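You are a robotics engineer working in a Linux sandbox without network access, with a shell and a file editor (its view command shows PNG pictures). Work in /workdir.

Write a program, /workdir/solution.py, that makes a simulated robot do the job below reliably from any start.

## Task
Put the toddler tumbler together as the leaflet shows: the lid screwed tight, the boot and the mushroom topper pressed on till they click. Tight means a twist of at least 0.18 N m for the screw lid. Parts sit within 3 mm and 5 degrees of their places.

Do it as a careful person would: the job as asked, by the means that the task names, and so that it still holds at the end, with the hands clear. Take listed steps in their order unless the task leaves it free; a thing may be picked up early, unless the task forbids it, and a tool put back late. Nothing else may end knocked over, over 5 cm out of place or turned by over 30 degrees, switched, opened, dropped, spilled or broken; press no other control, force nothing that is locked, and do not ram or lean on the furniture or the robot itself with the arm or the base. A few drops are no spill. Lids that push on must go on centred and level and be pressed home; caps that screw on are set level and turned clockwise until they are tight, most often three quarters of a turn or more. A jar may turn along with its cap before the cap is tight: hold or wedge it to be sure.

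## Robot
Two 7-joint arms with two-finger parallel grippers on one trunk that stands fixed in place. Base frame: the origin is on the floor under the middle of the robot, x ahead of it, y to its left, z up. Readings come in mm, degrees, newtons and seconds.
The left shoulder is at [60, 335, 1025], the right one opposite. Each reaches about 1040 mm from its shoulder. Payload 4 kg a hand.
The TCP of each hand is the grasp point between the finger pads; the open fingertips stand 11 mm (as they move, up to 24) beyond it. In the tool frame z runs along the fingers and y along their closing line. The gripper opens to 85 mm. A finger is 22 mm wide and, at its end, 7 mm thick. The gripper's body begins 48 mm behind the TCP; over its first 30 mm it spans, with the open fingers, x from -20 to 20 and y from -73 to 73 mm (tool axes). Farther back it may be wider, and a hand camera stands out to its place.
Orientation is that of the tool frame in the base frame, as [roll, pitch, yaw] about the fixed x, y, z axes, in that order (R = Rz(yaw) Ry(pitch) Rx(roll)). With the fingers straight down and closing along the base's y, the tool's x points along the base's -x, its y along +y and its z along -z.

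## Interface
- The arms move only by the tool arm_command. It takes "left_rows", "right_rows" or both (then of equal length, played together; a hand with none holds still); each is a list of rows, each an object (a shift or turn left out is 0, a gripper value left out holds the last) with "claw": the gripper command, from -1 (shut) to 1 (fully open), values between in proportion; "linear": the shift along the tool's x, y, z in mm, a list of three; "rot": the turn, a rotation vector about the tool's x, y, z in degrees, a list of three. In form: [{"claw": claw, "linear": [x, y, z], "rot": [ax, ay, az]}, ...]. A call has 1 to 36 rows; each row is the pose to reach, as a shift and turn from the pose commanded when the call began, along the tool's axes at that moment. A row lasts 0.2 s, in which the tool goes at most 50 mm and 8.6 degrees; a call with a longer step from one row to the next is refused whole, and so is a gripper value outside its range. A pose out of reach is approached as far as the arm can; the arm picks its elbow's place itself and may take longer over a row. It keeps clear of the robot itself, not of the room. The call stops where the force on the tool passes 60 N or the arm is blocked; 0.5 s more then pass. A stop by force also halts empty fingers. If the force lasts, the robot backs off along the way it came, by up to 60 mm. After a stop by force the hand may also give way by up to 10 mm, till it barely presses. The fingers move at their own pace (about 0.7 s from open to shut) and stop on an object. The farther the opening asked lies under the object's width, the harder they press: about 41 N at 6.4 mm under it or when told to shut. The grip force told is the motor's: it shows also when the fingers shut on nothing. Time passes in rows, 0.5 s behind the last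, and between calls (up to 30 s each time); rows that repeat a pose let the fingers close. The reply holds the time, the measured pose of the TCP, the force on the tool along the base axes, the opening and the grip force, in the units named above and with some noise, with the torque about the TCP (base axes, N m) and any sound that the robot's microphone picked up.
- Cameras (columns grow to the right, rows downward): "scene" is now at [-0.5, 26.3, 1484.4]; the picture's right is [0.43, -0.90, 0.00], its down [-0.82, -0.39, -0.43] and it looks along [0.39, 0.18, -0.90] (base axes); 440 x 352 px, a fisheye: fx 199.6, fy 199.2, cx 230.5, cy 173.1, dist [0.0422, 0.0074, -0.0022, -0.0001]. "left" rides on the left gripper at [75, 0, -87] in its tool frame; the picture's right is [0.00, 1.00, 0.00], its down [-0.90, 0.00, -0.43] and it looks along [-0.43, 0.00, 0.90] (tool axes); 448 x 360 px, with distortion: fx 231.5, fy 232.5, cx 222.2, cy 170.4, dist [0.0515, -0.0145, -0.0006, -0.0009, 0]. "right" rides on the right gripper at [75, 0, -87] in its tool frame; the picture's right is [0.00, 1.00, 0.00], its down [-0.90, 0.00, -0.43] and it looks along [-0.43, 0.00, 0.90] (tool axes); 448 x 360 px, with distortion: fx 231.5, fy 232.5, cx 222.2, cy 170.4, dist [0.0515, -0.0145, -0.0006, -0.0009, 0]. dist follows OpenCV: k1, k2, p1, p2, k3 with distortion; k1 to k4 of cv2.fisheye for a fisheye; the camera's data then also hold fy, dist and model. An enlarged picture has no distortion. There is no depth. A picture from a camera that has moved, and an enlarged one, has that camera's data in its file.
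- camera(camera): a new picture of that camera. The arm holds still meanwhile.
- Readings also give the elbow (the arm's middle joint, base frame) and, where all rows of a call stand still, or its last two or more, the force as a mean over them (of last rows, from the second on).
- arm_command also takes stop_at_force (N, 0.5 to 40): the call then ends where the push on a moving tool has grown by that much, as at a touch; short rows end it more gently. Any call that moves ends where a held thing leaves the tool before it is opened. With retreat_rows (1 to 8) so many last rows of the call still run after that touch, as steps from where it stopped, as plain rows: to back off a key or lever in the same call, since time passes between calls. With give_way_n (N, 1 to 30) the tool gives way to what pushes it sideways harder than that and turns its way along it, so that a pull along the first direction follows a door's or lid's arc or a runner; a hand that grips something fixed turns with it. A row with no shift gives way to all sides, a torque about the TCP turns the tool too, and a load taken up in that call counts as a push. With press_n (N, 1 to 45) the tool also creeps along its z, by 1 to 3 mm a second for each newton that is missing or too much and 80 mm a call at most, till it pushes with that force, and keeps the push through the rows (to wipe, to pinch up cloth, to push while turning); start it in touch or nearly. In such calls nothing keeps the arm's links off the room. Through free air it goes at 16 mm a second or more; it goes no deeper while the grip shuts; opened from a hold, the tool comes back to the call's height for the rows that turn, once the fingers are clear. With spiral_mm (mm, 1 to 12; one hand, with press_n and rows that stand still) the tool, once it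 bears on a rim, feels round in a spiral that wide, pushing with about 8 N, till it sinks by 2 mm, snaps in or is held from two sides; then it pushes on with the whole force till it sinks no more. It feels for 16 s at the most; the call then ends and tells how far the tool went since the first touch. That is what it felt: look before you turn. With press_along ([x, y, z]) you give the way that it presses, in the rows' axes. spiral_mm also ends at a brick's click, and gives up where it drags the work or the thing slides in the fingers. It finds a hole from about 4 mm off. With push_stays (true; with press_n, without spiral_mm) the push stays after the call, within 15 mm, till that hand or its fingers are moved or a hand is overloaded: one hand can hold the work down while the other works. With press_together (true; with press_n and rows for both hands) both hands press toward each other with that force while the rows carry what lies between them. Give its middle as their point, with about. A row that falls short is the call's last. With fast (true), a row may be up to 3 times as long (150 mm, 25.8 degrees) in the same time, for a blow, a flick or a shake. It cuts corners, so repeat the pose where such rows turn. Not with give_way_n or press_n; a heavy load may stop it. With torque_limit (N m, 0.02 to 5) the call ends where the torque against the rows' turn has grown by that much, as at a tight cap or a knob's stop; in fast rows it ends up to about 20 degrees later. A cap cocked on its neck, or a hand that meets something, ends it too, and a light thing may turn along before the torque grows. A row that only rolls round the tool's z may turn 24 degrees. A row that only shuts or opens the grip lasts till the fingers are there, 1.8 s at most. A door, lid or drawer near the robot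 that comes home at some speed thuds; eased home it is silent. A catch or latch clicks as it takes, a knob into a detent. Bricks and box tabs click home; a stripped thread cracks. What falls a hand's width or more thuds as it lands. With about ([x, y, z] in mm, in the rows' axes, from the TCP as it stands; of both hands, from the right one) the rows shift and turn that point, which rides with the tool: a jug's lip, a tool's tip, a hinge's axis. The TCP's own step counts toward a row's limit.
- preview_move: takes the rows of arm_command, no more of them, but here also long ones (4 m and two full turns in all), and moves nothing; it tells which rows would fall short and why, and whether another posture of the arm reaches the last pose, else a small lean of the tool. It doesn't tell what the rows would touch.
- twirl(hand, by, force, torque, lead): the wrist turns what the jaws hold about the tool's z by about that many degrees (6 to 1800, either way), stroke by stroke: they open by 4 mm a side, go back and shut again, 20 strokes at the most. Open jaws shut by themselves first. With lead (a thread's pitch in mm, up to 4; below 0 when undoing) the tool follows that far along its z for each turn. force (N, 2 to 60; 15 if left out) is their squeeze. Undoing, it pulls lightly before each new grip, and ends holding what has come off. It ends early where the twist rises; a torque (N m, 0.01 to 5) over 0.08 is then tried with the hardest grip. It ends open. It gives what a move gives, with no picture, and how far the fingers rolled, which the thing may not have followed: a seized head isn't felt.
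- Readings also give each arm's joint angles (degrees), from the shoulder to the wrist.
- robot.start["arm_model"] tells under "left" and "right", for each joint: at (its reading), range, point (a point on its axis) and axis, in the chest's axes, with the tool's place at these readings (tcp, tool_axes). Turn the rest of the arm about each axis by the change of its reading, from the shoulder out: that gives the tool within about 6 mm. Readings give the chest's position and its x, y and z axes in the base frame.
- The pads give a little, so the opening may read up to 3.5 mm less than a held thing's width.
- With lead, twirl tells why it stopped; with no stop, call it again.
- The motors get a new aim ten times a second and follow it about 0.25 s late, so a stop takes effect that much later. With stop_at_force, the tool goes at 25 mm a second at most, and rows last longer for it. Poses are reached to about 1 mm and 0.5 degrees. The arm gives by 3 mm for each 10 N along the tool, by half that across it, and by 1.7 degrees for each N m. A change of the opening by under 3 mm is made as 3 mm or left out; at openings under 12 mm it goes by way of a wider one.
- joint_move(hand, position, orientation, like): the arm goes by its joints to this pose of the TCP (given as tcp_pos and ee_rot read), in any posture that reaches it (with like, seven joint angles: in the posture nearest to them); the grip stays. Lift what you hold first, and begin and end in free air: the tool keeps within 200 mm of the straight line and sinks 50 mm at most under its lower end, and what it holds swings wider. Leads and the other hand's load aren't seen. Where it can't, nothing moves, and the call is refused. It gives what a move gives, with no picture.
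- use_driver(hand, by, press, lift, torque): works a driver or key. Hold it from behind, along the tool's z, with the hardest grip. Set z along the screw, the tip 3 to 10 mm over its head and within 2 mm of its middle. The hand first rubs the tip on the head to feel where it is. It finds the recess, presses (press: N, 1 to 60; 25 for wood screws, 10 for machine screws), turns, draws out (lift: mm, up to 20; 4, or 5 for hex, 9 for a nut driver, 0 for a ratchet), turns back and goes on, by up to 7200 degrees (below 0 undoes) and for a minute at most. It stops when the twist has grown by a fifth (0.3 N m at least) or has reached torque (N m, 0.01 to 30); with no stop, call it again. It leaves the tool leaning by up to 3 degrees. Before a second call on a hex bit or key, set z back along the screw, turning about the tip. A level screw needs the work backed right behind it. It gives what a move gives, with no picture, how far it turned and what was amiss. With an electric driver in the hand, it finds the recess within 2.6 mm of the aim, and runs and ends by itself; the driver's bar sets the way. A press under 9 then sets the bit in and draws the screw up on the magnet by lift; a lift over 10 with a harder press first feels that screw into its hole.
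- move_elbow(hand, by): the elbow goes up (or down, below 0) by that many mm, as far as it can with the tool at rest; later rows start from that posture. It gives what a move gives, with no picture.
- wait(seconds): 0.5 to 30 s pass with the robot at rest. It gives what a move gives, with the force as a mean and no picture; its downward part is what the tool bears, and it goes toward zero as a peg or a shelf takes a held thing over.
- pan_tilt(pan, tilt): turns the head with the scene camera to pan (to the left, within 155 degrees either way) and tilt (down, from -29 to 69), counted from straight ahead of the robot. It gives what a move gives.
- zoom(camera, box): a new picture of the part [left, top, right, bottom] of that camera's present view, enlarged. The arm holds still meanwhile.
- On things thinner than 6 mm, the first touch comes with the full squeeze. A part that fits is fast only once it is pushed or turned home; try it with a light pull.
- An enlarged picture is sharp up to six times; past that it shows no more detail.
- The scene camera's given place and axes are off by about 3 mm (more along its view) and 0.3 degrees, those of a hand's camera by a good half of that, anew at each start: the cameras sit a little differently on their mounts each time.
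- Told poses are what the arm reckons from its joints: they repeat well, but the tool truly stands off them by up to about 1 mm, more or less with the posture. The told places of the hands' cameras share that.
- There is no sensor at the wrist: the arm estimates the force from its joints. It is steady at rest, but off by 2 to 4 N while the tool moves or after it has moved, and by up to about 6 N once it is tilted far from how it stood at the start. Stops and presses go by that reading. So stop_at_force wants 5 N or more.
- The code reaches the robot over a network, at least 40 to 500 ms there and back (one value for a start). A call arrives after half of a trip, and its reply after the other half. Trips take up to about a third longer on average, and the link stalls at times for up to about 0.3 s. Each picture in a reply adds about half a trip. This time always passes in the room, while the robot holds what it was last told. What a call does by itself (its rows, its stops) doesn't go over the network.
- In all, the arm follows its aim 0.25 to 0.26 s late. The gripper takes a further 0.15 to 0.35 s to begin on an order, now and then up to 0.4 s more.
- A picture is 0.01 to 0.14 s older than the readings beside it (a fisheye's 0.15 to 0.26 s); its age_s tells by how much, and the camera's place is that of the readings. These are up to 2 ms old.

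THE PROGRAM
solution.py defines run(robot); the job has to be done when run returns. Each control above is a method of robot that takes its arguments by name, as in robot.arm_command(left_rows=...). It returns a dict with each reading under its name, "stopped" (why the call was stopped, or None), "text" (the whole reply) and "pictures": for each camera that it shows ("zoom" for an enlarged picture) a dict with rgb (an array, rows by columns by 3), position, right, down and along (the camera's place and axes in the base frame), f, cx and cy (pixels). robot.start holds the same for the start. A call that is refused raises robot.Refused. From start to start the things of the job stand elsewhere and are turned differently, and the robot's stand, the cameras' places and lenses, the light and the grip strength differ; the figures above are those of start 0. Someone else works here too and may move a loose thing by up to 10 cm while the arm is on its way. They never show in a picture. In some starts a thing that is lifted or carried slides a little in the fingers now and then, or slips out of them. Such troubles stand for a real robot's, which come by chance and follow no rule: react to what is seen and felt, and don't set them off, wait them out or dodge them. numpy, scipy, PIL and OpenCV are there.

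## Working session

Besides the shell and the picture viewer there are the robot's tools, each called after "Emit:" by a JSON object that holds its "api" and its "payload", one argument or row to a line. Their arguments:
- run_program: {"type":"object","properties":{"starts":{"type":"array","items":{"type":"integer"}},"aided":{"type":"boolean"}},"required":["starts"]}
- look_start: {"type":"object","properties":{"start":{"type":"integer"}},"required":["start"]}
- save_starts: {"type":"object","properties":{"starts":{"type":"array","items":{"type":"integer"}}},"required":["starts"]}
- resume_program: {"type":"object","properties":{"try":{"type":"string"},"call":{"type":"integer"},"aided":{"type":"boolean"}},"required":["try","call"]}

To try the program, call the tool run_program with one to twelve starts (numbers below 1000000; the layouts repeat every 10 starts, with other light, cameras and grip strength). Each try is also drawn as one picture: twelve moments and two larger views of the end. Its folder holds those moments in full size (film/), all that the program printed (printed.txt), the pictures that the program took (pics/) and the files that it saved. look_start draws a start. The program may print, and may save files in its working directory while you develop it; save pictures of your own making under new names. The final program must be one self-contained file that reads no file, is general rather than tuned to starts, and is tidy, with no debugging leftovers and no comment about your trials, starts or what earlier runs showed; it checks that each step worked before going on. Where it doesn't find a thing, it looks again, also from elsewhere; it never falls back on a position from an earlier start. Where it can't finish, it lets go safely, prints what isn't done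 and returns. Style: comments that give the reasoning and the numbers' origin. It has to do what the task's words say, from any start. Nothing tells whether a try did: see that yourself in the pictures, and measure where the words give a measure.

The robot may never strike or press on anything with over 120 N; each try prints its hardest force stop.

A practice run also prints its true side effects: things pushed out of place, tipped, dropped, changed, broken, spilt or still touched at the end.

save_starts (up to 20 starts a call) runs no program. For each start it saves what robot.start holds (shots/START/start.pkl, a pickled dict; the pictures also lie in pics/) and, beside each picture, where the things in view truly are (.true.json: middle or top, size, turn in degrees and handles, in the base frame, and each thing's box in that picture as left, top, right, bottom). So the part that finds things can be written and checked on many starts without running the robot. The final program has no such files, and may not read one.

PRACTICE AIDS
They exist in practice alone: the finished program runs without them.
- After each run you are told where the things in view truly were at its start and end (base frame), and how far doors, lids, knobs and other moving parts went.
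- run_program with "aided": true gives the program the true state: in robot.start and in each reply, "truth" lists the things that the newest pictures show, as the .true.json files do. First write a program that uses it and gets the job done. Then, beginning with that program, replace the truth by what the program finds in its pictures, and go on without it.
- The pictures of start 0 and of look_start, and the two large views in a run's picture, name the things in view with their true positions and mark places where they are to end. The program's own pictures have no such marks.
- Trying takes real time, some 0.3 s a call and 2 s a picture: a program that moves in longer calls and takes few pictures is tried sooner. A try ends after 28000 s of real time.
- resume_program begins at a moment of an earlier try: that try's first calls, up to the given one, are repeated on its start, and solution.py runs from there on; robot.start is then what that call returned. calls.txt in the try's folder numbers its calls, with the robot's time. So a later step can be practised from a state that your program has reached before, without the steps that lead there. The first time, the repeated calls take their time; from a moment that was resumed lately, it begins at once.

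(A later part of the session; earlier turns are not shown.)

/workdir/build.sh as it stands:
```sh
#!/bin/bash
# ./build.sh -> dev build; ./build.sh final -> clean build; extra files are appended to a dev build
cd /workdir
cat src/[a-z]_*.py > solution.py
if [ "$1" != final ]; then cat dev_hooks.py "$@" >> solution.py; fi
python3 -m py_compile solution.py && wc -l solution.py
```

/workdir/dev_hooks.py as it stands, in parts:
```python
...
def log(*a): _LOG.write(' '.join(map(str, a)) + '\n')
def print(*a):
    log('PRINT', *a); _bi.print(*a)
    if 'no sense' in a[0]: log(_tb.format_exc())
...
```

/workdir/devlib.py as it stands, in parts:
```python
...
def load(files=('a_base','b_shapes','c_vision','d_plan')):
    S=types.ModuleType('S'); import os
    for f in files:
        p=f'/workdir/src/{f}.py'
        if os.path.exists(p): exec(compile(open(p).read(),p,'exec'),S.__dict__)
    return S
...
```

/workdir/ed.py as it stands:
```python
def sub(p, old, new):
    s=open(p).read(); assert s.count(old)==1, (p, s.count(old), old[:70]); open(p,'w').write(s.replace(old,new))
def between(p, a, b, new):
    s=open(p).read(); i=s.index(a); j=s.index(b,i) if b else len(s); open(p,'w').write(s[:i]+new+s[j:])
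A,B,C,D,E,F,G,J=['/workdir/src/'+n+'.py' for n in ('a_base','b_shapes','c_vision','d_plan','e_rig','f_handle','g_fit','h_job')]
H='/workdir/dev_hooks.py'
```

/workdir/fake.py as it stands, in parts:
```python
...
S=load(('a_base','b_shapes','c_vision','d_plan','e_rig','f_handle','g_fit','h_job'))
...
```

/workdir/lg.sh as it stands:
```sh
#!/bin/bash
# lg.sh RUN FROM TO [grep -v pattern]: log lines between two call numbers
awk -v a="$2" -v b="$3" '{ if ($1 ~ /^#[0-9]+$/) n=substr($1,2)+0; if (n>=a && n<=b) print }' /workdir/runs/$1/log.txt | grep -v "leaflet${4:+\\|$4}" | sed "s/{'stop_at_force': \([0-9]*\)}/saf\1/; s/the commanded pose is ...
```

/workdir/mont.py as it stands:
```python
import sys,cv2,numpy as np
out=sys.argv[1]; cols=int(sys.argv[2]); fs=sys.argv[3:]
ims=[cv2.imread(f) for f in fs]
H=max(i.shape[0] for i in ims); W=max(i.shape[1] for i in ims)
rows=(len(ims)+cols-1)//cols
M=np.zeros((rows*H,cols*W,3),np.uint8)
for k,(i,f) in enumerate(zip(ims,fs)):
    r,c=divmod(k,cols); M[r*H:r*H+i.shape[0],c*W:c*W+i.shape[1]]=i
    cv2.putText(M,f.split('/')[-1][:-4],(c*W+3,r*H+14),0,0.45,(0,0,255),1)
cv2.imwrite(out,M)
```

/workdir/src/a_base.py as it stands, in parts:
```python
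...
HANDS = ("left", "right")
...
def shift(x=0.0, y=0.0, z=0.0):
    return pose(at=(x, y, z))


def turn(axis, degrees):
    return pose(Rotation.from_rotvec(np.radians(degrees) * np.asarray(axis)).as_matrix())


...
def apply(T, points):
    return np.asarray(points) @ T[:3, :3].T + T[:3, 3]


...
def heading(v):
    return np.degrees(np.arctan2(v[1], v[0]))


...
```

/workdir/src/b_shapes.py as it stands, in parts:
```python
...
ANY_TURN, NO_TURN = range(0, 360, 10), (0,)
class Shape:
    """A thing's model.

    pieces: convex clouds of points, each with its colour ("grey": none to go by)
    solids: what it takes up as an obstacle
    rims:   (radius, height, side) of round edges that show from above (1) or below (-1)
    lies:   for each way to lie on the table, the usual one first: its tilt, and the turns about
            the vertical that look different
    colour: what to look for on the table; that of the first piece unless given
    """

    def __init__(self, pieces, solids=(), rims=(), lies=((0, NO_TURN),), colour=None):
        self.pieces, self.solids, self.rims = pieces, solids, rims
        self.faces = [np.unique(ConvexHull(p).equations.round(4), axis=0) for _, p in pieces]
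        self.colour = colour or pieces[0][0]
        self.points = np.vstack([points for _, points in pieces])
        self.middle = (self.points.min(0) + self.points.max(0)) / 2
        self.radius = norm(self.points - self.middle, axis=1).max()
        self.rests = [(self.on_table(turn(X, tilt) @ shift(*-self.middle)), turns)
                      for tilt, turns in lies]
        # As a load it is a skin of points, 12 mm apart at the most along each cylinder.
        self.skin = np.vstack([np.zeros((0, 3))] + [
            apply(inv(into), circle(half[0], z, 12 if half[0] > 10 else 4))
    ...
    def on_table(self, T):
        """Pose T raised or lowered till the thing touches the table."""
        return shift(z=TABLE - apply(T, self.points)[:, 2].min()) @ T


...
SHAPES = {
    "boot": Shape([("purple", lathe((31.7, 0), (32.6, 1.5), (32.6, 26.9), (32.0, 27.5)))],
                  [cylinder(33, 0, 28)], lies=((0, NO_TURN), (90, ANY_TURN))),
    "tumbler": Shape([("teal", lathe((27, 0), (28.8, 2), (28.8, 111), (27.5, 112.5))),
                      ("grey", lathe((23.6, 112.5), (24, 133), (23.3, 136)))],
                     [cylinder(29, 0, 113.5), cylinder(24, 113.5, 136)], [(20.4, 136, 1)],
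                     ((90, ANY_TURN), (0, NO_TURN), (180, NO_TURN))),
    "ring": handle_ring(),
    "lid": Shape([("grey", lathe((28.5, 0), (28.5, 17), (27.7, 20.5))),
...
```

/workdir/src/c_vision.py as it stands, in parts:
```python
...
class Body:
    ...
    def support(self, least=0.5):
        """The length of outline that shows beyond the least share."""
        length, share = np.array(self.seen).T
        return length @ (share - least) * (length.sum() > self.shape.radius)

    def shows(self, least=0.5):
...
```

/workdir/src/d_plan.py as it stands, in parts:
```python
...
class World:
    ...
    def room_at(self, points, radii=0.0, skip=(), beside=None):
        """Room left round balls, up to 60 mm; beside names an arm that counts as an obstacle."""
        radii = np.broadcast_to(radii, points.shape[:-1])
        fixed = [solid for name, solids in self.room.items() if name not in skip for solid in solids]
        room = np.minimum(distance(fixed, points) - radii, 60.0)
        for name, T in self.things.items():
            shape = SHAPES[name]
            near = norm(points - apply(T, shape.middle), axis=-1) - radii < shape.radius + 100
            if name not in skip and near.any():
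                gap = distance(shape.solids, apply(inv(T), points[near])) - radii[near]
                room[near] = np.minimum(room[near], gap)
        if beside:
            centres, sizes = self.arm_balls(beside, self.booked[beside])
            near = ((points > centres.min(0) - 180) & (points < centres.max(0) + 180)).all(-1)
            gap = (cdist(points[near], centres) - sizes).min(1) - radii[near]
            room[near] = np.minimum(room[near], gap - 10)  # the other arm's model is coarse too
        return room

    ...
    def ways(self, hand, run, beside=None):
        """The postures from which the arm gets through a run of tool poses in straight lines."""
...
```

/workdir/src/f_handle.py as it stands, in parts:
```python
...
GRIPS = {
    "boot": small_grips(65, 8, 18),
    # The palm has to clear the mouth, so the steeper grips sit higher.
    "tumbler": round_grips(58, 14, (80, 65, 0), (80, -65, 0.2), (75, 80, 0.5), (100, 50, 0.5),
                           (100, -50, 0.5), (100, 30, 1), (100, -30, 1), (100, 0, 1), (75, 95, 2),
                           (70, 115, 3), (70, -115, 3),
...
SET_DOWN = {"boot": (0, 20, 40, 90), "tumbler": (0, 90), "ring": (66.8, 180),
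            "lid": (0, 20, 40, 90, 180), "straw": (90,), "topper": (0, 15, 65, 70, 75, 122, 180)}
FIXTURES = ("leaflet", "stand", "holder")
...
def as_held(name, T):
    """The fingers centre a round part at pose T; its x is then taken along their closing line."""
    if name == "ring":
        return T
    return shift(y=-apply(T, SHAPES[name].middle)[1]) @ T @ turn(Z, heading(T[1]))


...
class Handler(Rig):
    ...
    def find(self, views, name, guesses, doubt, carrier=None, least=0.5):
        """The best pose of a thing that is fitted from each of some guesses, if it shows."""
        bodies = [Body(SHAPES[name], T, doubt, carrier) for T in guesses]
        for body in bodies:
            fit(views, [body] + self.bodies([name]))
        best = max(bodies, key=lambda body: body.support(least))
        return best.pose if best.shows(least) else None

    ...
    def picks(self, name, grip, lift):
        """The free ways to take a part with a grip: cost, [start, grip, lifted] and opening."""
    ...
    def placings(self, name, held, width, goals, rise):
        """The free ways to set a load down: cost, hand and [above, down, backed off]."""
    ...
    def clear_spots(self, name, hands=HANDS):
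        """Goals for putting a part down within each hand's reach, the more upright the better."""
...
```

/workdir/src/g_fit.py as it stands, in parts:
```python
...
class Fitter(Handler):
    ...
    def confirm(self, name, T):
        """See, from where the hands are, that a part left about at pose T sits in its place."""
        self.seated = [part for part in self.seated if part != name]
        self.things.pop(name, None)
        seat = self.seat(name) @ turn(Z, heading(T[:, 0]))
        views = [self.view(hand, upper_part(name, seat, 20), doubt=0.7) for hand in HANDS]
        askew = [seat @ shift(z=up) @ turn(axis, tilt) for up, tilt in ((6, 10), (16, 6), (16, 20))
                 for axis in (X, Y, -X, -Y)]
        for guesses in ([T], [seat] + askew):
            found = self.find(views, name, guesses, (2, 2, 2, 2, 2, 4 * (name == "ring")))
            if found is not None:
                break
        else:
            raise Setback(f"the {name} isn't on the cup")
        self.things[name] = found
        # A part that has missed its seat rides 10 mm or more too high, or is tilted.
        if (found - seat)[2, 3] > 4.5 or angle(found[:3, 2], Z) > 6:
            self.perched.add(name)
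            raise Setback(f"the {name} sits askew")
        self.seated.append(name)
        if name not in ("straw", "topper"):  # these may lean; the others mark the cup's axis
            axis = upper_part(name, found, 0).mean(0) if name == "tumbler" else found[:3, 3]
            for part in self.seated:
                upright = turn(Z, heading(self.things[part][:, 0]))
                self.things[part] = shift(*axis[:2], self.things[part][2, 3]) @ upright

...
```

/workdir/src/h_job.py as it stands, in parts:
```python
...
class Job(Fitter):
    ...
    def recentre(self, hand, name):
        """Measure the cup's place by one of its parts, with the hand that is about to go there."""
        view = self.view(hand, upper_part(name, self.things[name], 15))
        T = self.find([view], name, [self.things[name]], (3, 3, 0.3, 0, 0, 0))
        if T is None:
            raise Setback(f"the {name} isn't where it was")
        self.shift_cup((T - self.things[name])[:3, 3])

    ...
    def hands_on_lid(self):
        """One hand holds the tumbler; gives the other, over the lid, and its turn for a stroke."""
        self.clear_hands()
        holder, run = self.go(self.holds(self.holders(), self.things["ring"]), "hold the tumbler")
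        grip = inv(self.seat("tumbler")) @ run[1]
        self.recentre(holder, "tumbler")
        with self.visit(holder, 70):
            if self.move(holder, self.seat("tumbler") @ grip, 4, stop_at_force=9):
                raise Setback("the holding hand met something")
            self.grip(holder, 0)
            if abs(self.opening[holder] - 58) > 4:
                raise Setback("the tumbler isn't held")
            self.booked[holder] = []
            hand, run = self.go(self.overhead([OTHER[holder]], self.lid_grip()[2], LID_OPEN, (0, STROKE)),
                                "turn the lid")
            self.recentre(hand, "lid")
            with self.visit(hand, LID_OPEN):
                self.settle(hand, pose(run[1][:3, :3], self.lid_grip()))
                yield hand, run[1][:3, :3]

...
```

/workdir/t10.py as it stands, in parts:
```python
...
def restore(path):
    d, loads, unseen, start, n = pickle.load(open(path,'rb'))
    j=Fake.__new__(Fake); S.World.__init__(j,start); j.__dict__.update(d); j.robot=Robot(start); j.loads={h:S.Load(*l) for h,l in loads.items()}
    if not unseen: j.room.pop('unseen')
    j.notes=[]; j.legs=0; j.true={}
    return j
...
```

View /workdir/m.png

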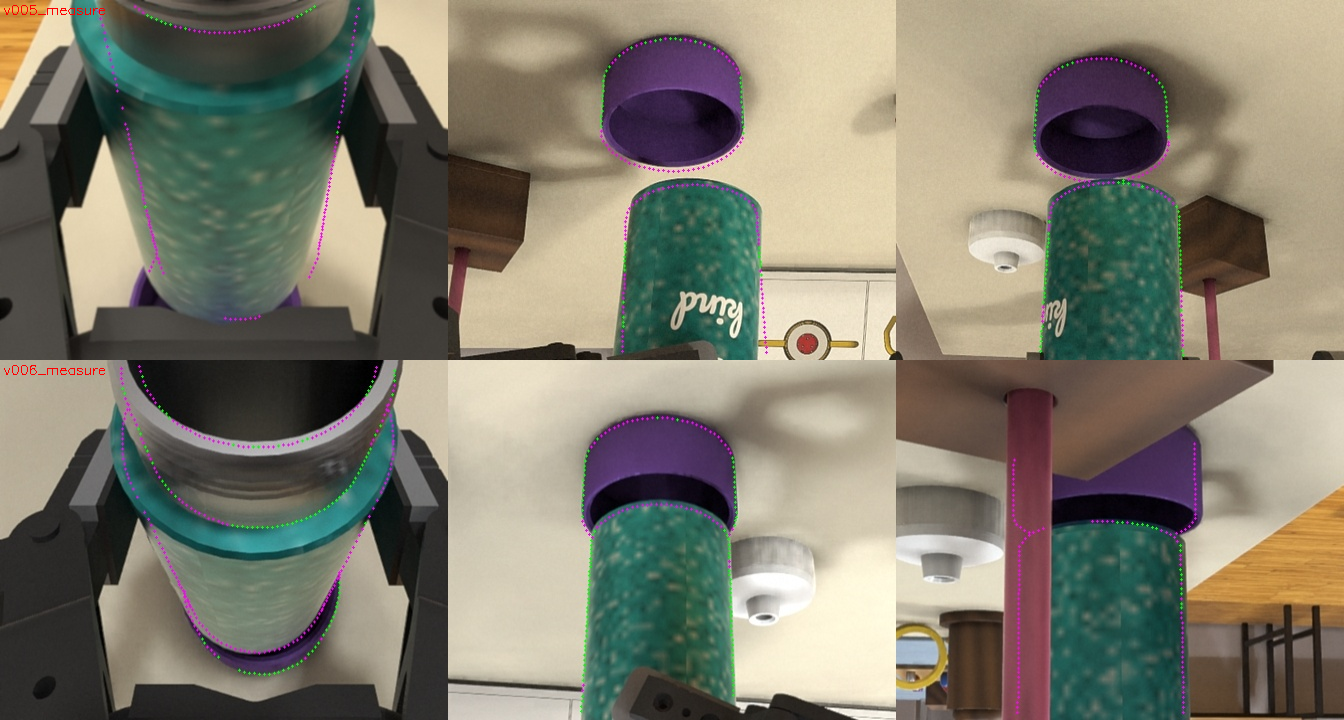

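```bash
cd /workdir && python3 - <<'E'
from ed import *
sub(B,'''    colour: what to look for on the table; that of the first piece unless given
    """

    def __init__(self, pieces, solids=(), rims=(), lies=((0, NO_TURN),), colour=None):
        self.pieces, self.solids, self.rims = pieces, solids, rims
''','''    colour: what to look for on the table; that of the first piece unless given
    gloss:  the share of its outline that may be lost where it mirrors the table
    """

    def __init__(self, pieces, solids=(), rims=(), lies=((0, NO_TURN),), colour=None, gloss=0.0):
        self.pieces, self.solids, self.rims, self.gloss = pieces, solids, rims, gloss
''')
sub(B,'''((90, ANY_TURN), (0, NO_TURN), (180, NO_TURN))),
    "ring"''','''((90, ANY_TURN), (0, NO_TURN), (180, NO_TURN)), gloss=0.25),
    "ring"''')
sub(C,'''        return length @ (share - least) * (length.sum() > self.shape.radius)
''','''        return length @ (share - least * (1 - self.shape.gloss)) * (length.sum() > self.shape.radius)
''')
sub(J,'''        T = self.find([view], name, [self.things[name]], (3, 3, 0.3, 0, 0, 0))
''','''        T = self.find([view], name, [self.things[name]], (3, 3, 0.3, 0, 0, 3 * (name == "ring")))
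''')
sub(J,'''        self.recentre(holder, "tumbler")
''','''        self.recentre(holder, "ring")
''')
E
W=190 ./lg.sh 033_start18 118 260 '#[0-9]' | head -90; cat runs/033_start18/printed.txt | head -20
```

```text
<fetch cpu 3.1
!! DROP ring [615.0,72.0,937.0]
!! moved ring [627.0,54.0,896.0] -> [619.0,47.0,822.0] 59
<step cpu 5.3
PRINT Setback: the ring slipped out of the fingers.
<survey cpu 3.6
plan left tool z [ 0.07 -0.38 -0.92] in part: z [-0. -1. -0.] x [-0.17 -0. 0.98] at [ 64. 14.48 -22. ] lift 200.0 open 26.2 q [ 25. 67. 49. 46. 112. -81. -80.]
v15 ring mid [545.91 55.43 756.67] tilt 66.8 moved [0. 0. 0.] rot [0. 0. 0.] seen [[0,0]] TRUE [619.0,47.0,822.0] tilt 59 yaw 103.0
plan left tool z [ 0.33 -0.58 -0.75] in part: z [-0. -0.42 -0.91] x [ 1. -0. -0.] at [-43.5 6.12 13.12] lift 200.0 open 26.2 q [ -1. 38. 0. 120. 89. -36. 55.]
v16 ring mid [732.7 -25.77 787.53] tilt 164.7 moved [0.05 0.15 0.66] rot [-2.25 -1.09 -0.58] seen [[381.48,0.36]] TRUE [619.0,47.0,822.0] tilt 59 yaw 103.0
<fetch cpu 6.2
<step cpu 10.1
PRINT Setback: the ring is no longer where it was.
<survey cpu 6.1
v17 ring mid [635.84 9.37 845.75] tilt 20.0 moved [0. 0. 0.] rot [-0. 0. -0.] seen [[422.75,0.0],[0.0,0.0]] TRUE [619.0,47.0,822.0] tilt 59 yaw 103.0
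<confirm cpu 15.6
<inspect cpu 17.4
<step cpu 23.5
PRINT Setback: the ring isn't on the cup.
<survey cpu 3.4
v18 ring mid [576.46 78.85 769.89] tilt 169.4 moved [-0.01 -0.02 0.44] rot [-0.09 -0.12 -0.22] seen [[590.73,0.19]] TRUE [619.0,47.0,822.0] tilt 59 yaw 103.0
<step cpu 6.3
PRINT Setback: the ring is no longer where it was.
<survey cpu 7.6
v19 ring mid [635.84 9.37 845.75] tilt 20.0 moved [-0. -0. -0.] rot [ 0. -0. 0.] seen [[0.0,0.0],[465.89,0.0]] TRUE [619.0,47.0,822.0] tilt 59 yaw 103.0
<confirm cpu 10.3
<inspect cpu 12.1
<step cpu 19.7
PRINT Setback: the ring isn't on the cup.
<survey cpu 3.1
v20 ring mid [661.26 57.27 782.16] tilt 163.7 moved [0.27 1.14 0.75] rot [-1.81 -0.67 0.61] seen [[713.52,0.18]] TRUE [619.0,47.0,822.0] tilt 59 yaw 103.0
<step cpu 5.7
PRINT Setback: the ring is no longer where it was.
Setback: the tumbler slipped out of the fingers.
Setback: the tumbler couldn't be taken as it lay.
Setback: the ring slipped out of the fingers.
Setback: the ring is no longer where it was.
Setback: the ring isn't on the cup.
Setback: the ring is no longer where it was.
Setback: the ring isn't on the cup.
Setback: the ring is no longer where it was.
Setback: the ring is no longer where it was.
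Setback: the ring is no longer where it was.
Setback: the ring isn't on the cup.
Setback: the ring isn't on the cup.
Setback: the ring is no longer where it was.
Setback: the ring is no longer where it was.
Not done: ring, lid, straw, topper.
```

```bash
cd /workdir && python3 mont.py m.png 2 runs/033_start18/v016_look.jpg runs/033_start18/v018_look.jpg runs/033_start18/v020_look.jpg runs/033_start18/v021_look.jpg; cat dev_drop.py cfg.py | head -60
```

```text
# ---- staged drops (dev only)
_D = {'rng': None, 'plan': {}, 'legs': 0}
def _drop(self, hand):
    load = self.loads[hand]; rng = _D['rng']; a = rng.uniform(0, 6.28)
    v = self.tool[hand][:3, :3].T @ np.array([np.cos(a), np.sin(a), 0.3]) * rng.uniform(0, DROP_SPEED)
    log('      !! DROP', load.name, (self.tool[hand] @ load.pose)[:3, 3].round().tolist())
    claw = min((load.opening + 14) / 42.5 - 1, 1)
    self.rows(hand, [{'claw': claw, 'linear': (v * max(i - 1, 0)).tolist()} for i in range(1, 5)])
def _due(self, hand):
    if _D['rng'] is None:
        _D['rng'] = np.random.default_rng(int(abs(self.mount['left'][0, 3] * 1000) + abs(self.offset['left'][0]) * 1e5) + DROP_SEED)
        _D['plan'] = {n: int(_D['rng'].choice(DROP_WHEN)) for n in PARTS if _D['rng'].random() < DROP.get(n, 0)}
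        log('DROPS', _D['plan'])
    if hand in self.loads and self.loads[hand].name in _D['plan']:
        n = self.loads[hand].name; _D['plan'][n] -= 1
        if _D['plan'][n] < 0:
            del _D['plan'][n]; _drop(self, hand)
_swing = Rig.swing_to
def swing_to(self, hand, T, q, halvings=3):
    if hand in self.loads and halvings == 3:
        _due(self, hand)
        half = (self.joints[hand] + q) / 2
        if self.loads[hand].name in _D['plan'] and _D['plan'][self.loads[hand].name] == 0:
            _swing(self, hand, self.arms[hand].forward(half)[2][0], half, 2)
        _due(self, hand)
    return _swing(self, hand, T, q, halvings)
Rig.swing_to = swing_to
_measure = Job.measure
def measure(self, hand, good):
    _due(self, hand); return _measure(self, hand, good)
Job.measure = measure
DROP = dict(boot=.6, tumbler=.35, ring=.4, lid=.5, straw=.6, topper=.7); DROP_WHEN = [0, 0, 1, 1, 1, 2, 3]; DROP_SPEED = 20; DROP_SEED = 1
```

View /workdir/m.png

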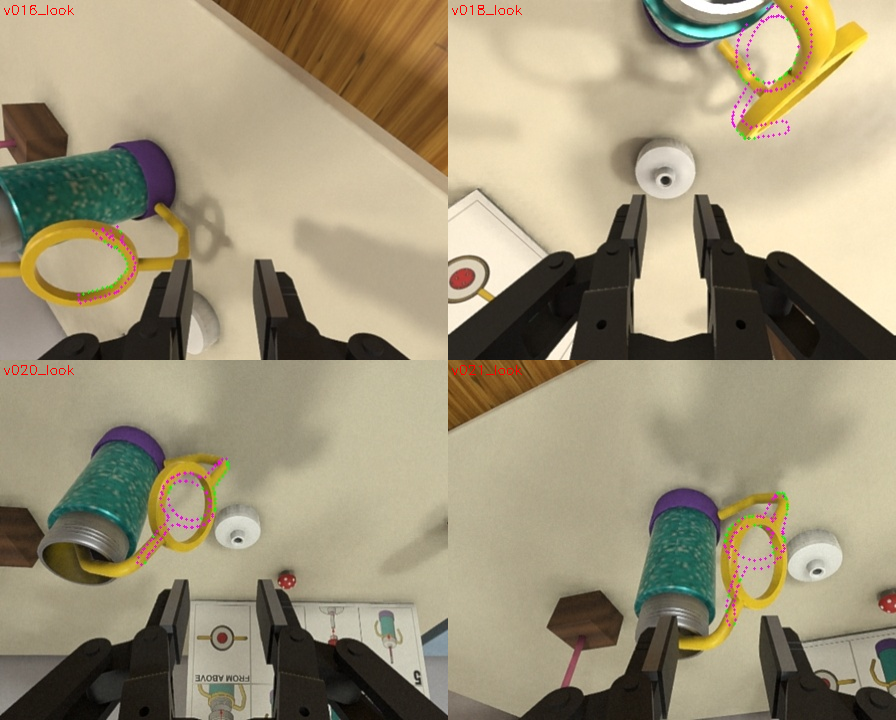

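```bash
cd /workdir && python3 - <<'E'
from ed import *
sub(G,'''                 for axis in (X, Y, -X, -Y)]
        for guesses in ([T], [seat] + askew):
''','''                 for axis in (X, Y, -X, -Y)]
        # A ring that slips out over the cup may also hang from the rim by the crook of a handle.
        hanging = [seat @ turn(Z, yaw) @ shift(66.5, 0, -22) @ turn(Y, 59) for yaw in range(0, 360, 12)]
        for guesses in ([T], [seat] + askew + hanging * (name == "ring")):
''')
sub(G,'''        # A part that has missed its seat rides 10 mm or more too high, or is tilted.''','''        # A part that has missed its seat rides 10 mm or more too high, or is tilted.''')
E
cat runs/033_start12/printed.txt | head -8; grep -n "DROP\|PRINT\|way_aside\|move_cup\|NO PLAN\|!! moved" runs/033_start12/log.txt | cut -c1-150 | sed -n 1,40p; grep -n "topper \[" runs/033_start12/log.txt | tail -1 | cut -c1-600; ls runs/033_start18/state_* | tr '\n' ' '
```

```text
Setback: the ring slipped out of the fingers.
Setback: the lid slipped out of the fingers.
Setback: the lid slipped out of the fingers.
Setback: the topper slipped out of the fingers.
Setback: neither hand can get at the topper.
Setback: neither hand can get at the topper.
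Setback: neither hand can get at the topper.
Setback: neither hand can get at the topper.
33:DROPS {'ring': 1, 'lid': 1, 'topper': 2}
116:      !! DROP ring [866.0, 81.0, 859.0]
117:      !! moved ring [842.0, 93.0, 835.0] -> [837.0, 139.0, 757.0] 67
120:PRINT Setback: the ring slipped out of the fingers.
199:      !! DROP lid [704.0, -142.0, 880.0]
200:      !! moved lid [705.0, -142.0, 897.0] -> [697.0, -168.0, 757.0] 0
203:PRINT Setback: the lid slipped out of the fingers.
229:      !! moved lid [761.0, 3.0, 1022.0] -> [784.0, 76.0, 757.0] 0
232:PRINT Setback: the lid slipped out of the fingers.
443:      !! DROP topper [681.0, -56.0, 857.0]
444:      !! moved topper [681.0, -56.0, 870.0] -> [681.0, -80.0, 754.0] 152
446:PRINT Setback: the topper slipped out of the fingers.
455:    NO PLAN
461:    NO PLAN
465:    NO PLAN
471:    NO PLAN
474: >way_aside topper t=575.1 #325
476:    NO PLAN
478:    NO PLAN
480:    NO PLAN
482:    NO PLAN
484:    NO PLAN
485: <way_aside cpu 6.2
487:PRINT Setback: neither hand can get at the topper.
498:    NO PLAN
513:    NO PLAN
516: >way_aside topper t=603.5 #337
518:    NO PLAN
520:    NO PLAN
522:    NO PLAN
524:    NO PLAN
526:    NO PLAN
527: <way_aside cpu 7.2
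529:PRINT Setback: neither hand can get at the topper.
540:    NO PLAN
548:    NO PLAN
549: >way_aside topper t=624.5 #345
551:    NO PLAN
553:    NO PLAN
555:    NO PLAN
869:END boot [566.0, 38.0, 754.0] 0 | tumbler [566.0, 38.0, 812.0] 0 | ring [566.0, 38.0, 826.0] 0 | lid [566.0, 38.0, 881.0] 0 | straw [565.0, 38.0, 842.0] 0 | topper [650.0, 202.0, 753.0] 65
runs/033_start18/state_108.pkl runs/033_start18/state_11.pkl runs/033_start18/state_121.pkl runs/033_start18/state_125.pkl runs/033_start18/state_142.pkl runs/033_start18/state_188.pkl runs/033_start18/state_200.pkl runs/033_start18/state_24.pkl runs/033_start18/state_249.pkl runs/033_start18/state_258.pkl runs/033_start18/state_274.pkl runs/033_start18/state_28.pkl runs/033_start18/state_291.pkl runs/033_start18/state_336.pkl runs/033_start18/state_383.pkl runs/033_start18/state_392.pkl runs/033_start18/state_51.pkl runs/033_start18/state_66.pkl runs/033_start18/state_8.pkl runs/033_start18/state_93.pkl 
```

```bash
cd /workdir && sed -n 443,472p runs/033_start12/log.txt | grep -v '^ *#' | cut -c1-420; grep -n "!! moved topper\|PRINT" runs/033_start12/log.txt | tail -14 | cut -c1-120; ls runs/033_start12/state_3* | tr '\n' ' '; cat t10.py
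```

```text
      !! DROP topper [681.0, -56.0, 857.0]
      !! moved topper [681.0, -56.0, 870.0] -> [681.0, -80.0, 754.0] 152
PRINT Setback: the topper slipped out of the fingers.
>step topper t=565.1 #318
 >survey t=565.1 #318
    leaflet [971, 7, 873] | stand [693, 374, 784] e[3, 4, 0] | holder [629, -102, 763] e[-1, 1, 0] | boot [565, 39, 754] e[-1, 1, 0] | tumbler [565, 39, 813] e[-1, 1, 1] | ring [565, 39, 825] e[-1, 1, -1] | lid [565, 39, 881] e[-1, 1, 0] | straw [565, 39, 842] e[0, 1, 0] | topper [680, -78, 754] e[-1, 2, 0] [ 499. -684.  516.]
 >fetch topper 52.53881768610415 t=565.1 #321
  >plan topper 52.53881768610415 t=565.1 #321
    NO PLAN
  >watch t=565.1 #321
  >look_closely right topper 60 t=571.0 #322
    v35 topper mid [678.67 -79.51 753.94] tilt 146.7 moved [0. 0. 0.] rot [-0. -0.  0.] seen [[0, 0]] TRUE [681.0, -80.0, 754.0] tilt 152 yaw -133.0
  >plan topper 52.53881768610415 t=571.0 #323
    NO PLAN
 >relocate topper t=571.0 #323
  >fetch topper 40 t=571.0 #323
   >plan topper 40 t=571.0 #323
    NO PLAN
   >watch t=571.0 #323
   >look_closely right topper 60 t=575.1 #324
    v36 topper mid [679.78 -78.12 751.5 ] tilt 153.3 moved [0. 0. 0.] rot [ 0. -0. -0.] seen [[0, 0]] TRUE [681.0, -80.0, 754.0] tilt 152 yaw -133.0
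   >plan topper 40 t=575.1 #325
    NO PLAN
  <fetch cpu 4.6
444:      !! moved topper [681.0, -56.0, 870.0] -> [681.0, -80.0, 754.0] 152
446:PRINT Setback: the topper slipped out of the fingers.
487:PRINT Setback: neither hand can get at the topper.
529:PRINT Setback: neither hand can get at the topper.
562:PRINT Setback: neither hand can get at the topper.
597:PRINT Setback: neither hand can get at the topper.
632:PRINT Setback: neither hand can get at the topper.
667:PRINT Setback: neither hand can get at the topper.
701:PRINT Setback: neither hand can get at the topper.
746:PRINT Setback: neither hand can get at the topper.
781:PRINT Setback: neither hand can get at the topper.
816:PRINT Setback: neither hand can get at the topper.
864:PRINT Setback: the topper couldn't be taken as it lay.
868:PRINT Not done: topper.
runs/033_start12/state_313.pkl runs/033_start12/state_318.pkl runs/033_start12/state_326.pkl runs/033_start12/state_338.pkl runs/033_start12/state_347.pkl runs/033_start12/state_357.pkl runs/033_start12/state_367.pkl runs/033_start12/state_377.pkl runs/033_start12/state_386.pkl from fake import *
def restore(path):
    d, loads, unseen, start, n = pickle.load(open(path,'rb'))
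    j=Fake.__new__(Fake); S.World.__init__(j,start); j.__dict__.update(d); j.robot=Robot(start); j.loads={h:S.Load(*l) for h,l in loads.items()}
    if not unseen: j.room.pop('unseen')
    j.notes=[]; j.legs=0; j.true={}
    return j
if __name__=='__main__':
    j=restore('runs/024_start4/state_84.pkl')
    print(j.joints['left'])
    old=j.route
    def route(h,g):
        r=old(h,g); print('route',j.joints[h].round(),*[q.round() for q in r or []],sep='\n   ')
        for a,b in zip([j.joints[h]]+r,r):
            T=j.arms[h].forward(np.linspace(a,b,12))[2]; print('  z',T[:,2,2].round(2),T[-1,:3,3].round())
        return r
    j.route=route
    goals=j.seats('ring'); print([round(c,1) for c,_ in goals])
    name,held,op=j.loads['left']
    for c,h,run in j.placings('ring',held,op,goals,60.7):
        w=j.ways(h,run,'right')
        if h=='left': print(round(c,1),run[0][:3,2].round(2), w and [(w.cost[i].round(1),w.first[i].round().tolist()) for i in [np.argmin(w.cost+S.norm(w.first-j.joints[h],axis=1)/150)]])
    j.carry('left',goals,60.7)
```

```bash
cd /workdir && ./build.sh >/dev/null; cat > t30.py <<'E'
from t10 import *
j=restore('runs/033_start12/state_326.pkl')
T=j.things['topper']; H=j.things['holder']
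print(S.apply(S.inv(H),S.apply(T,S.SHAPES['topper'].middle)).round(1), (S.inv(H)@T)[:3,2].round(2), S.heading(H[:,0]))
n=0
for g in S.GRIPS['topper']:
    p=list(j.picks('topper',g,45))
    if p:
        w=[(h,round(c,1),r[1][:3,2].round(2).tolist()) for c,r,o in p for h in S.HANDS if j.ways(h,r)]
        held=S.as_held('topper',S.inv(min(p,key=S.first)[1][1])@T)
        pl=j.placings('topper',held,29,j.clear_spots('topper'),40)
        print(round(g.cost,1),len(p),w[:2],len(pl),sum(bool(j.ways(h,r)) for c,h,r in pl))
E
python3 t30.py 2>&1 | tail -20 | cut -c1-200; sed -n 1,269p src/d_plan.py | grep -n "def \|^class " 
```

```text
[ 43.6 -37.1  11.5] [ 0.24  0.38 -0.89] 66.70286457164308
6 1 [] 228 119
6 4 [('left', np.float64(1.8), [-0.1, -0.32, -0.94])] 0 0
6 4 [('left', np.float64(0.5), [0.07, -0.02, -1.0]), ('right', np.float64(0.5), [0.07, -0.02, -1.0])] 0 0
6 1 [('left', np.float64(2.7), [0.39, 0.09, -0.92]), ('right', np.float64(2.7), [0.39, 0.09, -0.92])] 0 0
6 1 [('left', np.float64(2.7), [0.39, 0.09, -0.92]), ('right', np.float64(2.7), [0.39, 0.09, -0.92])] 0 0
6 4 [('left', np.float64(0.5), [0.07, -0.02, -1.0]), ('right', np.float64(0.5), [0.07, -0.02, -1.0])] 0 0
6 4 [('left', np.float64(1.8), [-0.1, -0.32, -0.94])] 0 0
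6 2 [] 164 103
4:class Kinematics:
7:    def __init__(self, model, chest):
19:    def forward(self, q):
31:    def follow(self, q, T, rounds=2):
43:    def inverse(self, T):
59:        def zyz(M, s):
69:    def margin(self, q):
73:    def link_balls(points):
97:class World:
100:    def __init__(self, start):
112:    def whim(self, n):
117:    def suppose(self, **changes):
126:    def body(self, hand):
134:    def arm_balls(self, hand, later=()):
141:    def book(self, hand, run):
148:    def room_at(self, points, radii=0.0, skip=(), beside=None):
166:    def hand_room(self, poses, balls, skip=(), beside=None):
172:    def run_room(self, run, balls, skip=(), beside=None):
176:    def ways(self, hand, run, beside=None):
199:    def cheapest(self, options):
207:    def posture_room(self, hand, q):
221:    def route(self, hand, goal):
227:        def free(a, b):
```

```bash
cd /workdir && python3 - <<'E'
from ed import *
sub(F,'''        shape = SHAPES[name]
        rests = [(tilt, shape.on_table(turn(X, side * tilt) @ shift(*-shape.middle)))
                 for tilt in SET_DOWN[name] for side in ((1, -1) if tilt else (1,))]
''','''        # A part tilts about the fingers' closing line; a topper that was taken askew, across it.
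        shape, axes = SHAPES[name], (X, -X, Y, -Y) if name == "topper" else (X, -X)
        rests = [(tilt, shape.on_table(turn(axis, tilt) @ shift(*-shape.middle)))
                 for tilt in SET_DOWN[name] for axis in (axes if tilt else [X])]
''')
sub(F,'"topper": (0, 15, 65, 70, 75, 122, 180)}','"topper": (0, 15, 65, 70, 75, 122, 150, 180)}')
E
./build.sh >/dev/null; time python3 t30.py 2>&1 | tail -20 | cut -c1-160; cat mc.sh; (timeout 550 ./mc.sh 0 6 topper 2>&1 | tail -12)
```

```text
[ 43.6 -37.1  11.5] [ 0.24  0.38 -0.89] 66.70286457164308
6 1 [] 232 121
6 4 [('left', np.float64(1.8), [-0.1, -0.32, -0.94])] 52 34
6 4 [('left', np.float64(0.5), [0.07, -0.02, -1.0]), ('right', np.float64(0.5), [0.07, -0.02, -1.0])] 72 36
6 1 [('left', np.float64(2.7), [0.39, 0.09, -0.92]), ('right', np.float64(2.7), [0.39, 0.09, -0.92])] 64 36
6 1 [('left', np.float64(2.7), [0.39, 0.09, -0.92]), ('right', np.float64(2.7), [0.39, 0.09, -0.92])] 60 32
6 4 [('left', np.float64(0.5), [0.07, -0.02, -1.0]), ('right', np.float64(0.5), [0.07, -0.02, -1.0])] 72 54
6 4 [('left', np.float64(1.8), [-0.1, -0.32, -0.94])] 60 39
6 2 [] 206 124
#!/bin/bash
cd /workdir; a=$1; b=$2; shift; shift; m=$(((a+b)/2))
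python3 mc.py $a $m "$@" > /tmp/m1.txt 2>&1 & python3 mc.py $m $b "$@" > /tmp/m2.txt 2>&1; wait
cat /tmp/m1.txt /tmp/m2.txt > /tmp/mc.txt; awk '{k=$1" "$4; c[k]++} END {for (k in c) print k, c[k]}' /tmp/mc.txt | sort | tr '\n' ';'; echo; grep -v "^OK" /tmp/mc.txt | cut -c1-150 | head -${N:-25}
OK topper 6;
real	0m7.135s
user	0m7.294s
sys	0m0.032s
```

```bash
cd /workdir && grep -n "^>step ring" runs/033_start18/log.txt | head -3; grep -n "^>step lid\|>screw" runs/033_start33/log.txt | head -6; cat > res.py <<'E'
_R = {}
for _f in ('runs/033_start18/state_121.pkl', 'runs/033_start12/state_318.pkl', 'runs/033_start33/state_240.pkl'):
    _R[_f] = _pk.load(open('/workdir/' + _f, 'rb'))[0]['tool']
_run2 = run
def run(robot):
    global RESUME
    RESUME = min(_R, key=lambda f: sum(norm(_R[f][h][:3, 3] - robot.start[h + '_tcp_pos']) for h in HANDS))
    log('RESUME', RESUME)
    _run2(robot)
E
./build.sh res.py
```

```text
169:>step ring t=196.8 #108
199:>step ring t=227.6 #125
226:>step ring t=273.7 #142
347:>step lid t=409.9 #217
380: >screw t=454.2 #240
393:>step lid t=478.6 #248
402: >screw t=488.4 #255
413:>step lid t=511.2 #262
423: >screw t=522.4 #270
2258 solution.py
```

```bash
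cd /workdir && sed -i 's/state_121/state_125/; s/state_240/state_248/' res.py && ./build.sh res.py
```

```text
2258 solution.py
```

Emit:
{"api": "resume_program", "payload": {
  "try": "033_start18",
  "call": 125,
  "aided": true
}}

```text
start 18: the program ran to its end; ended at 880 s after 332 calls; force stops 0; side effects: none; picture: runs/034_start18/film.png
truly, at the start (base frame, mm): silicone boot middle [623.0, 10.0, 754.0], turned 119.0 degrees; handle ring middle [555.0, 270.0, 757.0], turned -155.0 degrees; drinking straw middle [714.0, -169.0, 840.0], turned -94.0 degrees; toddler tumbler middle [745.0, 294.0, 769.0], turned 15.0 degrees; screw lid middle [709.0, 119.0, 757.0], turned 141.0 degrees; mushroom topper middle [816.0, 201.0, 753.0], turned 23.0 degrees; straw holder middle [714.0, -169.0, 763.0], turned -94.0 degrees
truly, at the end (base frame, mm): silicone boot middle [624.0, 10.0, 754.0], turned 120.0 degrees; handle ring middle [624.0, 10.0, 826.0], turned -179.0 degrees; drinking straw middle [624.0, 10.0, 842.0], turned -70.0 degrees; toddler tumbler middle [624.0, 10.0, 812.0], turned 115.0 degrees; screw lid middle [624.0, 10.0, 881.0], turned 127.0 degrees; mushroom topper middle [624.0, 10.0, 938.0], turned -6.0 degrees
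Setback: the ring is no longer where it was.
Setback: the ring is no longer where it was.
Setback: the ring is no longer where it was.
Setback: the ring is no longer where it was.
Setback: the ring sits askew.
The tumbler is put together.
```

Emit:
{"api": "resume_program", "payload": {
  "try": "033_start12",
  "call": 318,
  "aided": true
}}

```text
start 12: the program ran to its end; ended at 1271 s after 317 calls; force stops 5, the hardest at 70 N; side effects: none; picture: runs/035_start12/film.png
truly, at the start (base frame, mm): silicone boot middle [565.0, 39.0, 754.0], turned 55.0 degrees; handle ring middle [781.0, 54.0, 757.0], turned 80.0 degrees; drinking straw middle [631.0, -103.0, 840.0], turned -113.0 degrees; toddler tumbler middle [692.0, 209.0, 769.0], turned 174.0 degrees; screw lid middle [714.0, -191.0, 757.0], turned -82.0 degrees; mushroom topper middle [716.0, -107.0, 753.0], turned 72.0 degrees; straw holder middle [631.0, -103.0, 763.0], turned -113.0 degrees
truly, at the end (base frame, mm): silicone boot middle [580.0, -40.0, 754.0], turned -147.0 degrees; handle ring middle [580.0, -40.0, 826.0], turned 179.0 degrees; drinking straw middle [581.0, -38.0, 842.0], turned 35.0 degrees; toddler tumbler middle [580.0, -40.0, 812.0], turned -88.0 degrees; screw lid middle [580.0, -40.0, 881.0], turned 30.0 degrees
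Setback: the ring is no longer where it was.
Setback: the ring isn't on the cup.
Setback: the ring isn't on the cup.
Setback: the ring is no longer where it was.
Setback: the lid is no longer where it was.
Setback: the lid is no longer where it was.
Setback: the lid is no longer where it was.
Setback: no way to take a close look.
Setback: the lid is no longer where it was.
Setback: the lid is no longer where it was.
Setback: the lid is no longer where it was.
Setback: the lid is no longer where it was.
Setback: the lid is no longer where it was.
Setback: the lid is no longer where it was.
Setback: the lid is no longer where it was.
Setback: the ring isn't where it was.
Setback: the right arm met something on its way.
Setback: the right arm met something on its way.
Setback: the right arm met something on its way.
Setback: the right arm met something on its way.
Setback: the right arm met something on its way.
Setback: the right arm met something on its way.
Not done: lid, straw, topper.
```

Emit:
{"api": "resume_program", "payload": {
  "try": "033_start33",
  "call": 248,
  "aided": true
}}

```text
start 33: the program ran to its end; ended at 1019 s after 245 calls; force stops 0; side effects: tc holder tipped; tc topper on the floor; picture: runs/036_start33/film.png
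truly, at the start (base frame, mm): silicone boot middle [572.0, 46.0, 754.0], turned -37.0 degrees; handle ring middle [764.0, 201.0, 757.0], turned 91.0 degrees; drinking straw middle [602.0, -64.0, 840.0], turned -53.0 degrees; toddler tumbler middle [680.0, 225.0, 769.0], turned -87.0 degrees; screw lid middle [806.0, 25.0, 757.0], turned -90.0 degrees; mushroom topper middle [695.0, 58.0, 753.0], turned 120.0 degrees; straw holder middle [601.0, -64.0, 763.0], turned -53.0 degrees
truly, at the end (base frame, mm): silicone boot middle [566.0, 184.0, 754.0], turned -100.0 degrees; handle ring middle [644.0, 222.0, 778.0], turned 106.0 degrees; drinking straw middle [579.0, 24.0, 767.0], turned -163.0 degrees; toddler tumbler middle [566.0, 184.0, 812.0], turned -100.0 degrees; screw lid middle [803.0, 27.0, 757.0], turned -94.0 degrees; mushroom topper middle [-328.0, -173.0, 14.0], turned -171.0 degrees
Setback: the straw isn't where it was.
Setback: the straw isn't where it was.
Setback: the straw isn't where it was.
Setback: the straw isn't where it was.
Setback: the straw isn't where it was.
Setback: the straw isn't where it was.
Setback: the topper slipped out of the fingers.
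Setback: the topper couldn't be taken as it lay.
Setback: the fingers met something on their way to the topper.
Setback: the fingers met something on their way to the topper.
Setback: the topper couldn't be taken as it lay.
Setback: the topper is no longer where it was.
Not done: topper.
```

```bash
cd /workdir && head -1 runs/034_start18/log.txt runs/035_start12/log.txt runs/036_start33/log.txt; echo "RESUME='runs/033_start12/state_318.pkl'" > res.py && ./build.sh res.py
```

```text
==> runs/034_start18/log.txt <==
RESUME runs/033_start18/state_125.pkl

==> runs/035_start12/log.txt <==
RESUME runs/033_start18/state_125.pkl

==> runs/036_start33/log.txt <==
RESUME runs/033_start12/state_318.pkl
2250 solution.py
```

Emit:
{"api": "resume_program", "payload": {
  "try": "033_start12",
  "call": 318,
  "aided": true
}}

```text
start 12: the program ran to its end; ended at 724 s after 85 calls; force stops 0; side effects: none; picture: runs/037_start12/film.png
truly, at the start (base frame, mm): silicone boot middle [565.0, 39.0, 754.0], turned 55.0 degrees; handle ring middle [781.0, 54.0, 757.0], turned 80.0 degrees; drinking straw middle [631.0, -103.0, 840.0], turned -113.0 degrees; toddler tumbler middle [692.0, 209.0, 769.0], turned 174.0 degrees; screw lid middle [714.0, -191.0, 757.0], turned -82.0 degrees; mushroom topper middle [716.0, -107.0, 753.0], turned 72.0 degrees; straw holder middle [631.0, -103.0, 763.0], turned -113.0 degrees
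truly, at the end (base frame, mm): silicone boot middle [566.0, 38.0, 754.0], turned 55.0 degrees; handle ring middle [566.0, 38.0, 826.0], turned 17.0 degrees; drinking straw middle [566.0, 39.0, 842.0], turned -110.0 degrees; toddler tumbler middle [566.0, 38.0, 812.0], turned 109.0 degrees; screw lid middle [566.0, 38.0, 881.0], turned -132.0 degrees; mushroom topper middle [565.0, 39.0, 938.0], turned 88.0 degrees
Setback: the topper slipped out of the fingers.
The tumbler is put together.
```

```bash
cd /workdir && echo "RESUME='runs/033_start33/state_248.pkl'" > res.py && ./build.sh res.py
```

```text
2250 solution.py
```

Emit:
{"api": "resume_program", "payload": {
  "try": "033_start33",
  "call": 248,
  "aided": true
}}

```text
start 33: the program ran to its end; ended at 872 s after 233 calls; force stops 0; side effects: none; picture: runs/038_start33/film.png
truly, at the start (base frame, mm): silicone boot middle [572.0, 46.0, 754.0], turned -37.0 degrees; handle ring middle [764.0, 201.0, 757.0], turned 91.0 degrees; drinking straw middle [602.0, -64.0, 840.0], turned -53.0 degrees; toddler tumbler middle [680.0, 225.0, 769.0], turned -87.0 degrees; screw lid middle [806.0, 25.0, 757.0], turned -90.0 degrees; mushroom topper middle [695.0, 58.0, 753.0], turned 120.0 degrees; straw holder middle [601.0, -64.0, 763.0], turned -53.0 degrees
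truly, at the end (base frame, mm): silicone boot middle [566.0, 184.0, 754.0], turned -100.0 degrees; handle ring middle [644.0, 222.0, 778.0], turned 106.0 degrees; drinking straw middle [602.0, -64.0, 840.0], turned -53.0 degrees; toddler tumbler middle [566.0, 184.0, 812.0], turned -100.0 degrees; screw lid middle [580.0, -195.0, 757.0], turned -77.0 degrees
Setback: the lid isn't on the cup.
Setback: the ring isn't where it was.
Setback: the ring isn't where it was.
Setback: the ring isn't where it was.
Setback: the lid slipped out of the fingers.
Setback: the ring isn't where it was.
Setback: the ring isn't where it was.
Setback: the ring isn't where it was.
Setback: the ring isn't where it was.
Setback: the ring isn't where it was.
Setback: the ring isn't where it was.
Setback: the ring isn't where it was.
Not done: lid, straw, topper.
```

```bash
cd /workdir && ./build.sh && cat summ.py
```

```text
2249 solution.py
import sys,re,glob
for d in sys.argv[1:]:
  for d in sorted(glob.glob(f'/workdir/runs/{d}_*')):
    L=open(d+'/log.txt').read().split('\n'); out=[]; tw=[]; low=[]; grips=0
    for l in L:
        if '!!' in l: out.append(re.sub(r' +',' ',l.strip())[3:70])
        if 'PRINT' in l and 'put together' not in l or 'Error' in l: out.append(l.strip().replace('PRINT ','').replace('Setback: ','*')[:100])
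        if 'REFUSED' in l: out.append('R')
        if 'heard' in l: out.append('['+l.split()[0]+' '+(re.findall(r"press_n': (\d+)",l) or [''])[0]+l.split('heard:')[1][:25]+']')
        if 'stopped' in l and 'force on the tool cha' not in l: out.append(l.split()[0]+' '+l[l.index('stopped')+14:][:70])
        m=re.search(r'dev(\d+)',l)
        if m and int(m.group(1))>20: out.append(l.split()[0]+' '+m.group(0))
        if 'TWIST' in l: tw.append(float(l.split()[1]))
        if '>find_load' in l or '>inspect' in l: out.append(l.split()[0])
        if 'LEAN' in l: out.append(l.strip())
        m=re.search(r'v(\d+) (\w+) mid.*seen (\[.*?\]\])',l)
        if m:
            s=eval(m.group(3)); n=sum(a for a,b in s)
            if n and (sum(a*b for a,b in s)/n<0.62 or n<45): low.append(f'v{m.group(1)}{m.group(2)[:4]}:{n:.0f}/{sum(a*b for a,b in s)/n:.2f}')
    print(d.split('/')[-1],L[-2].replace('calls','n') if len(L)>1 else '','tw',len(tw),tw[-3:],'low',*low); print('   ',' ; '.join(out))
```

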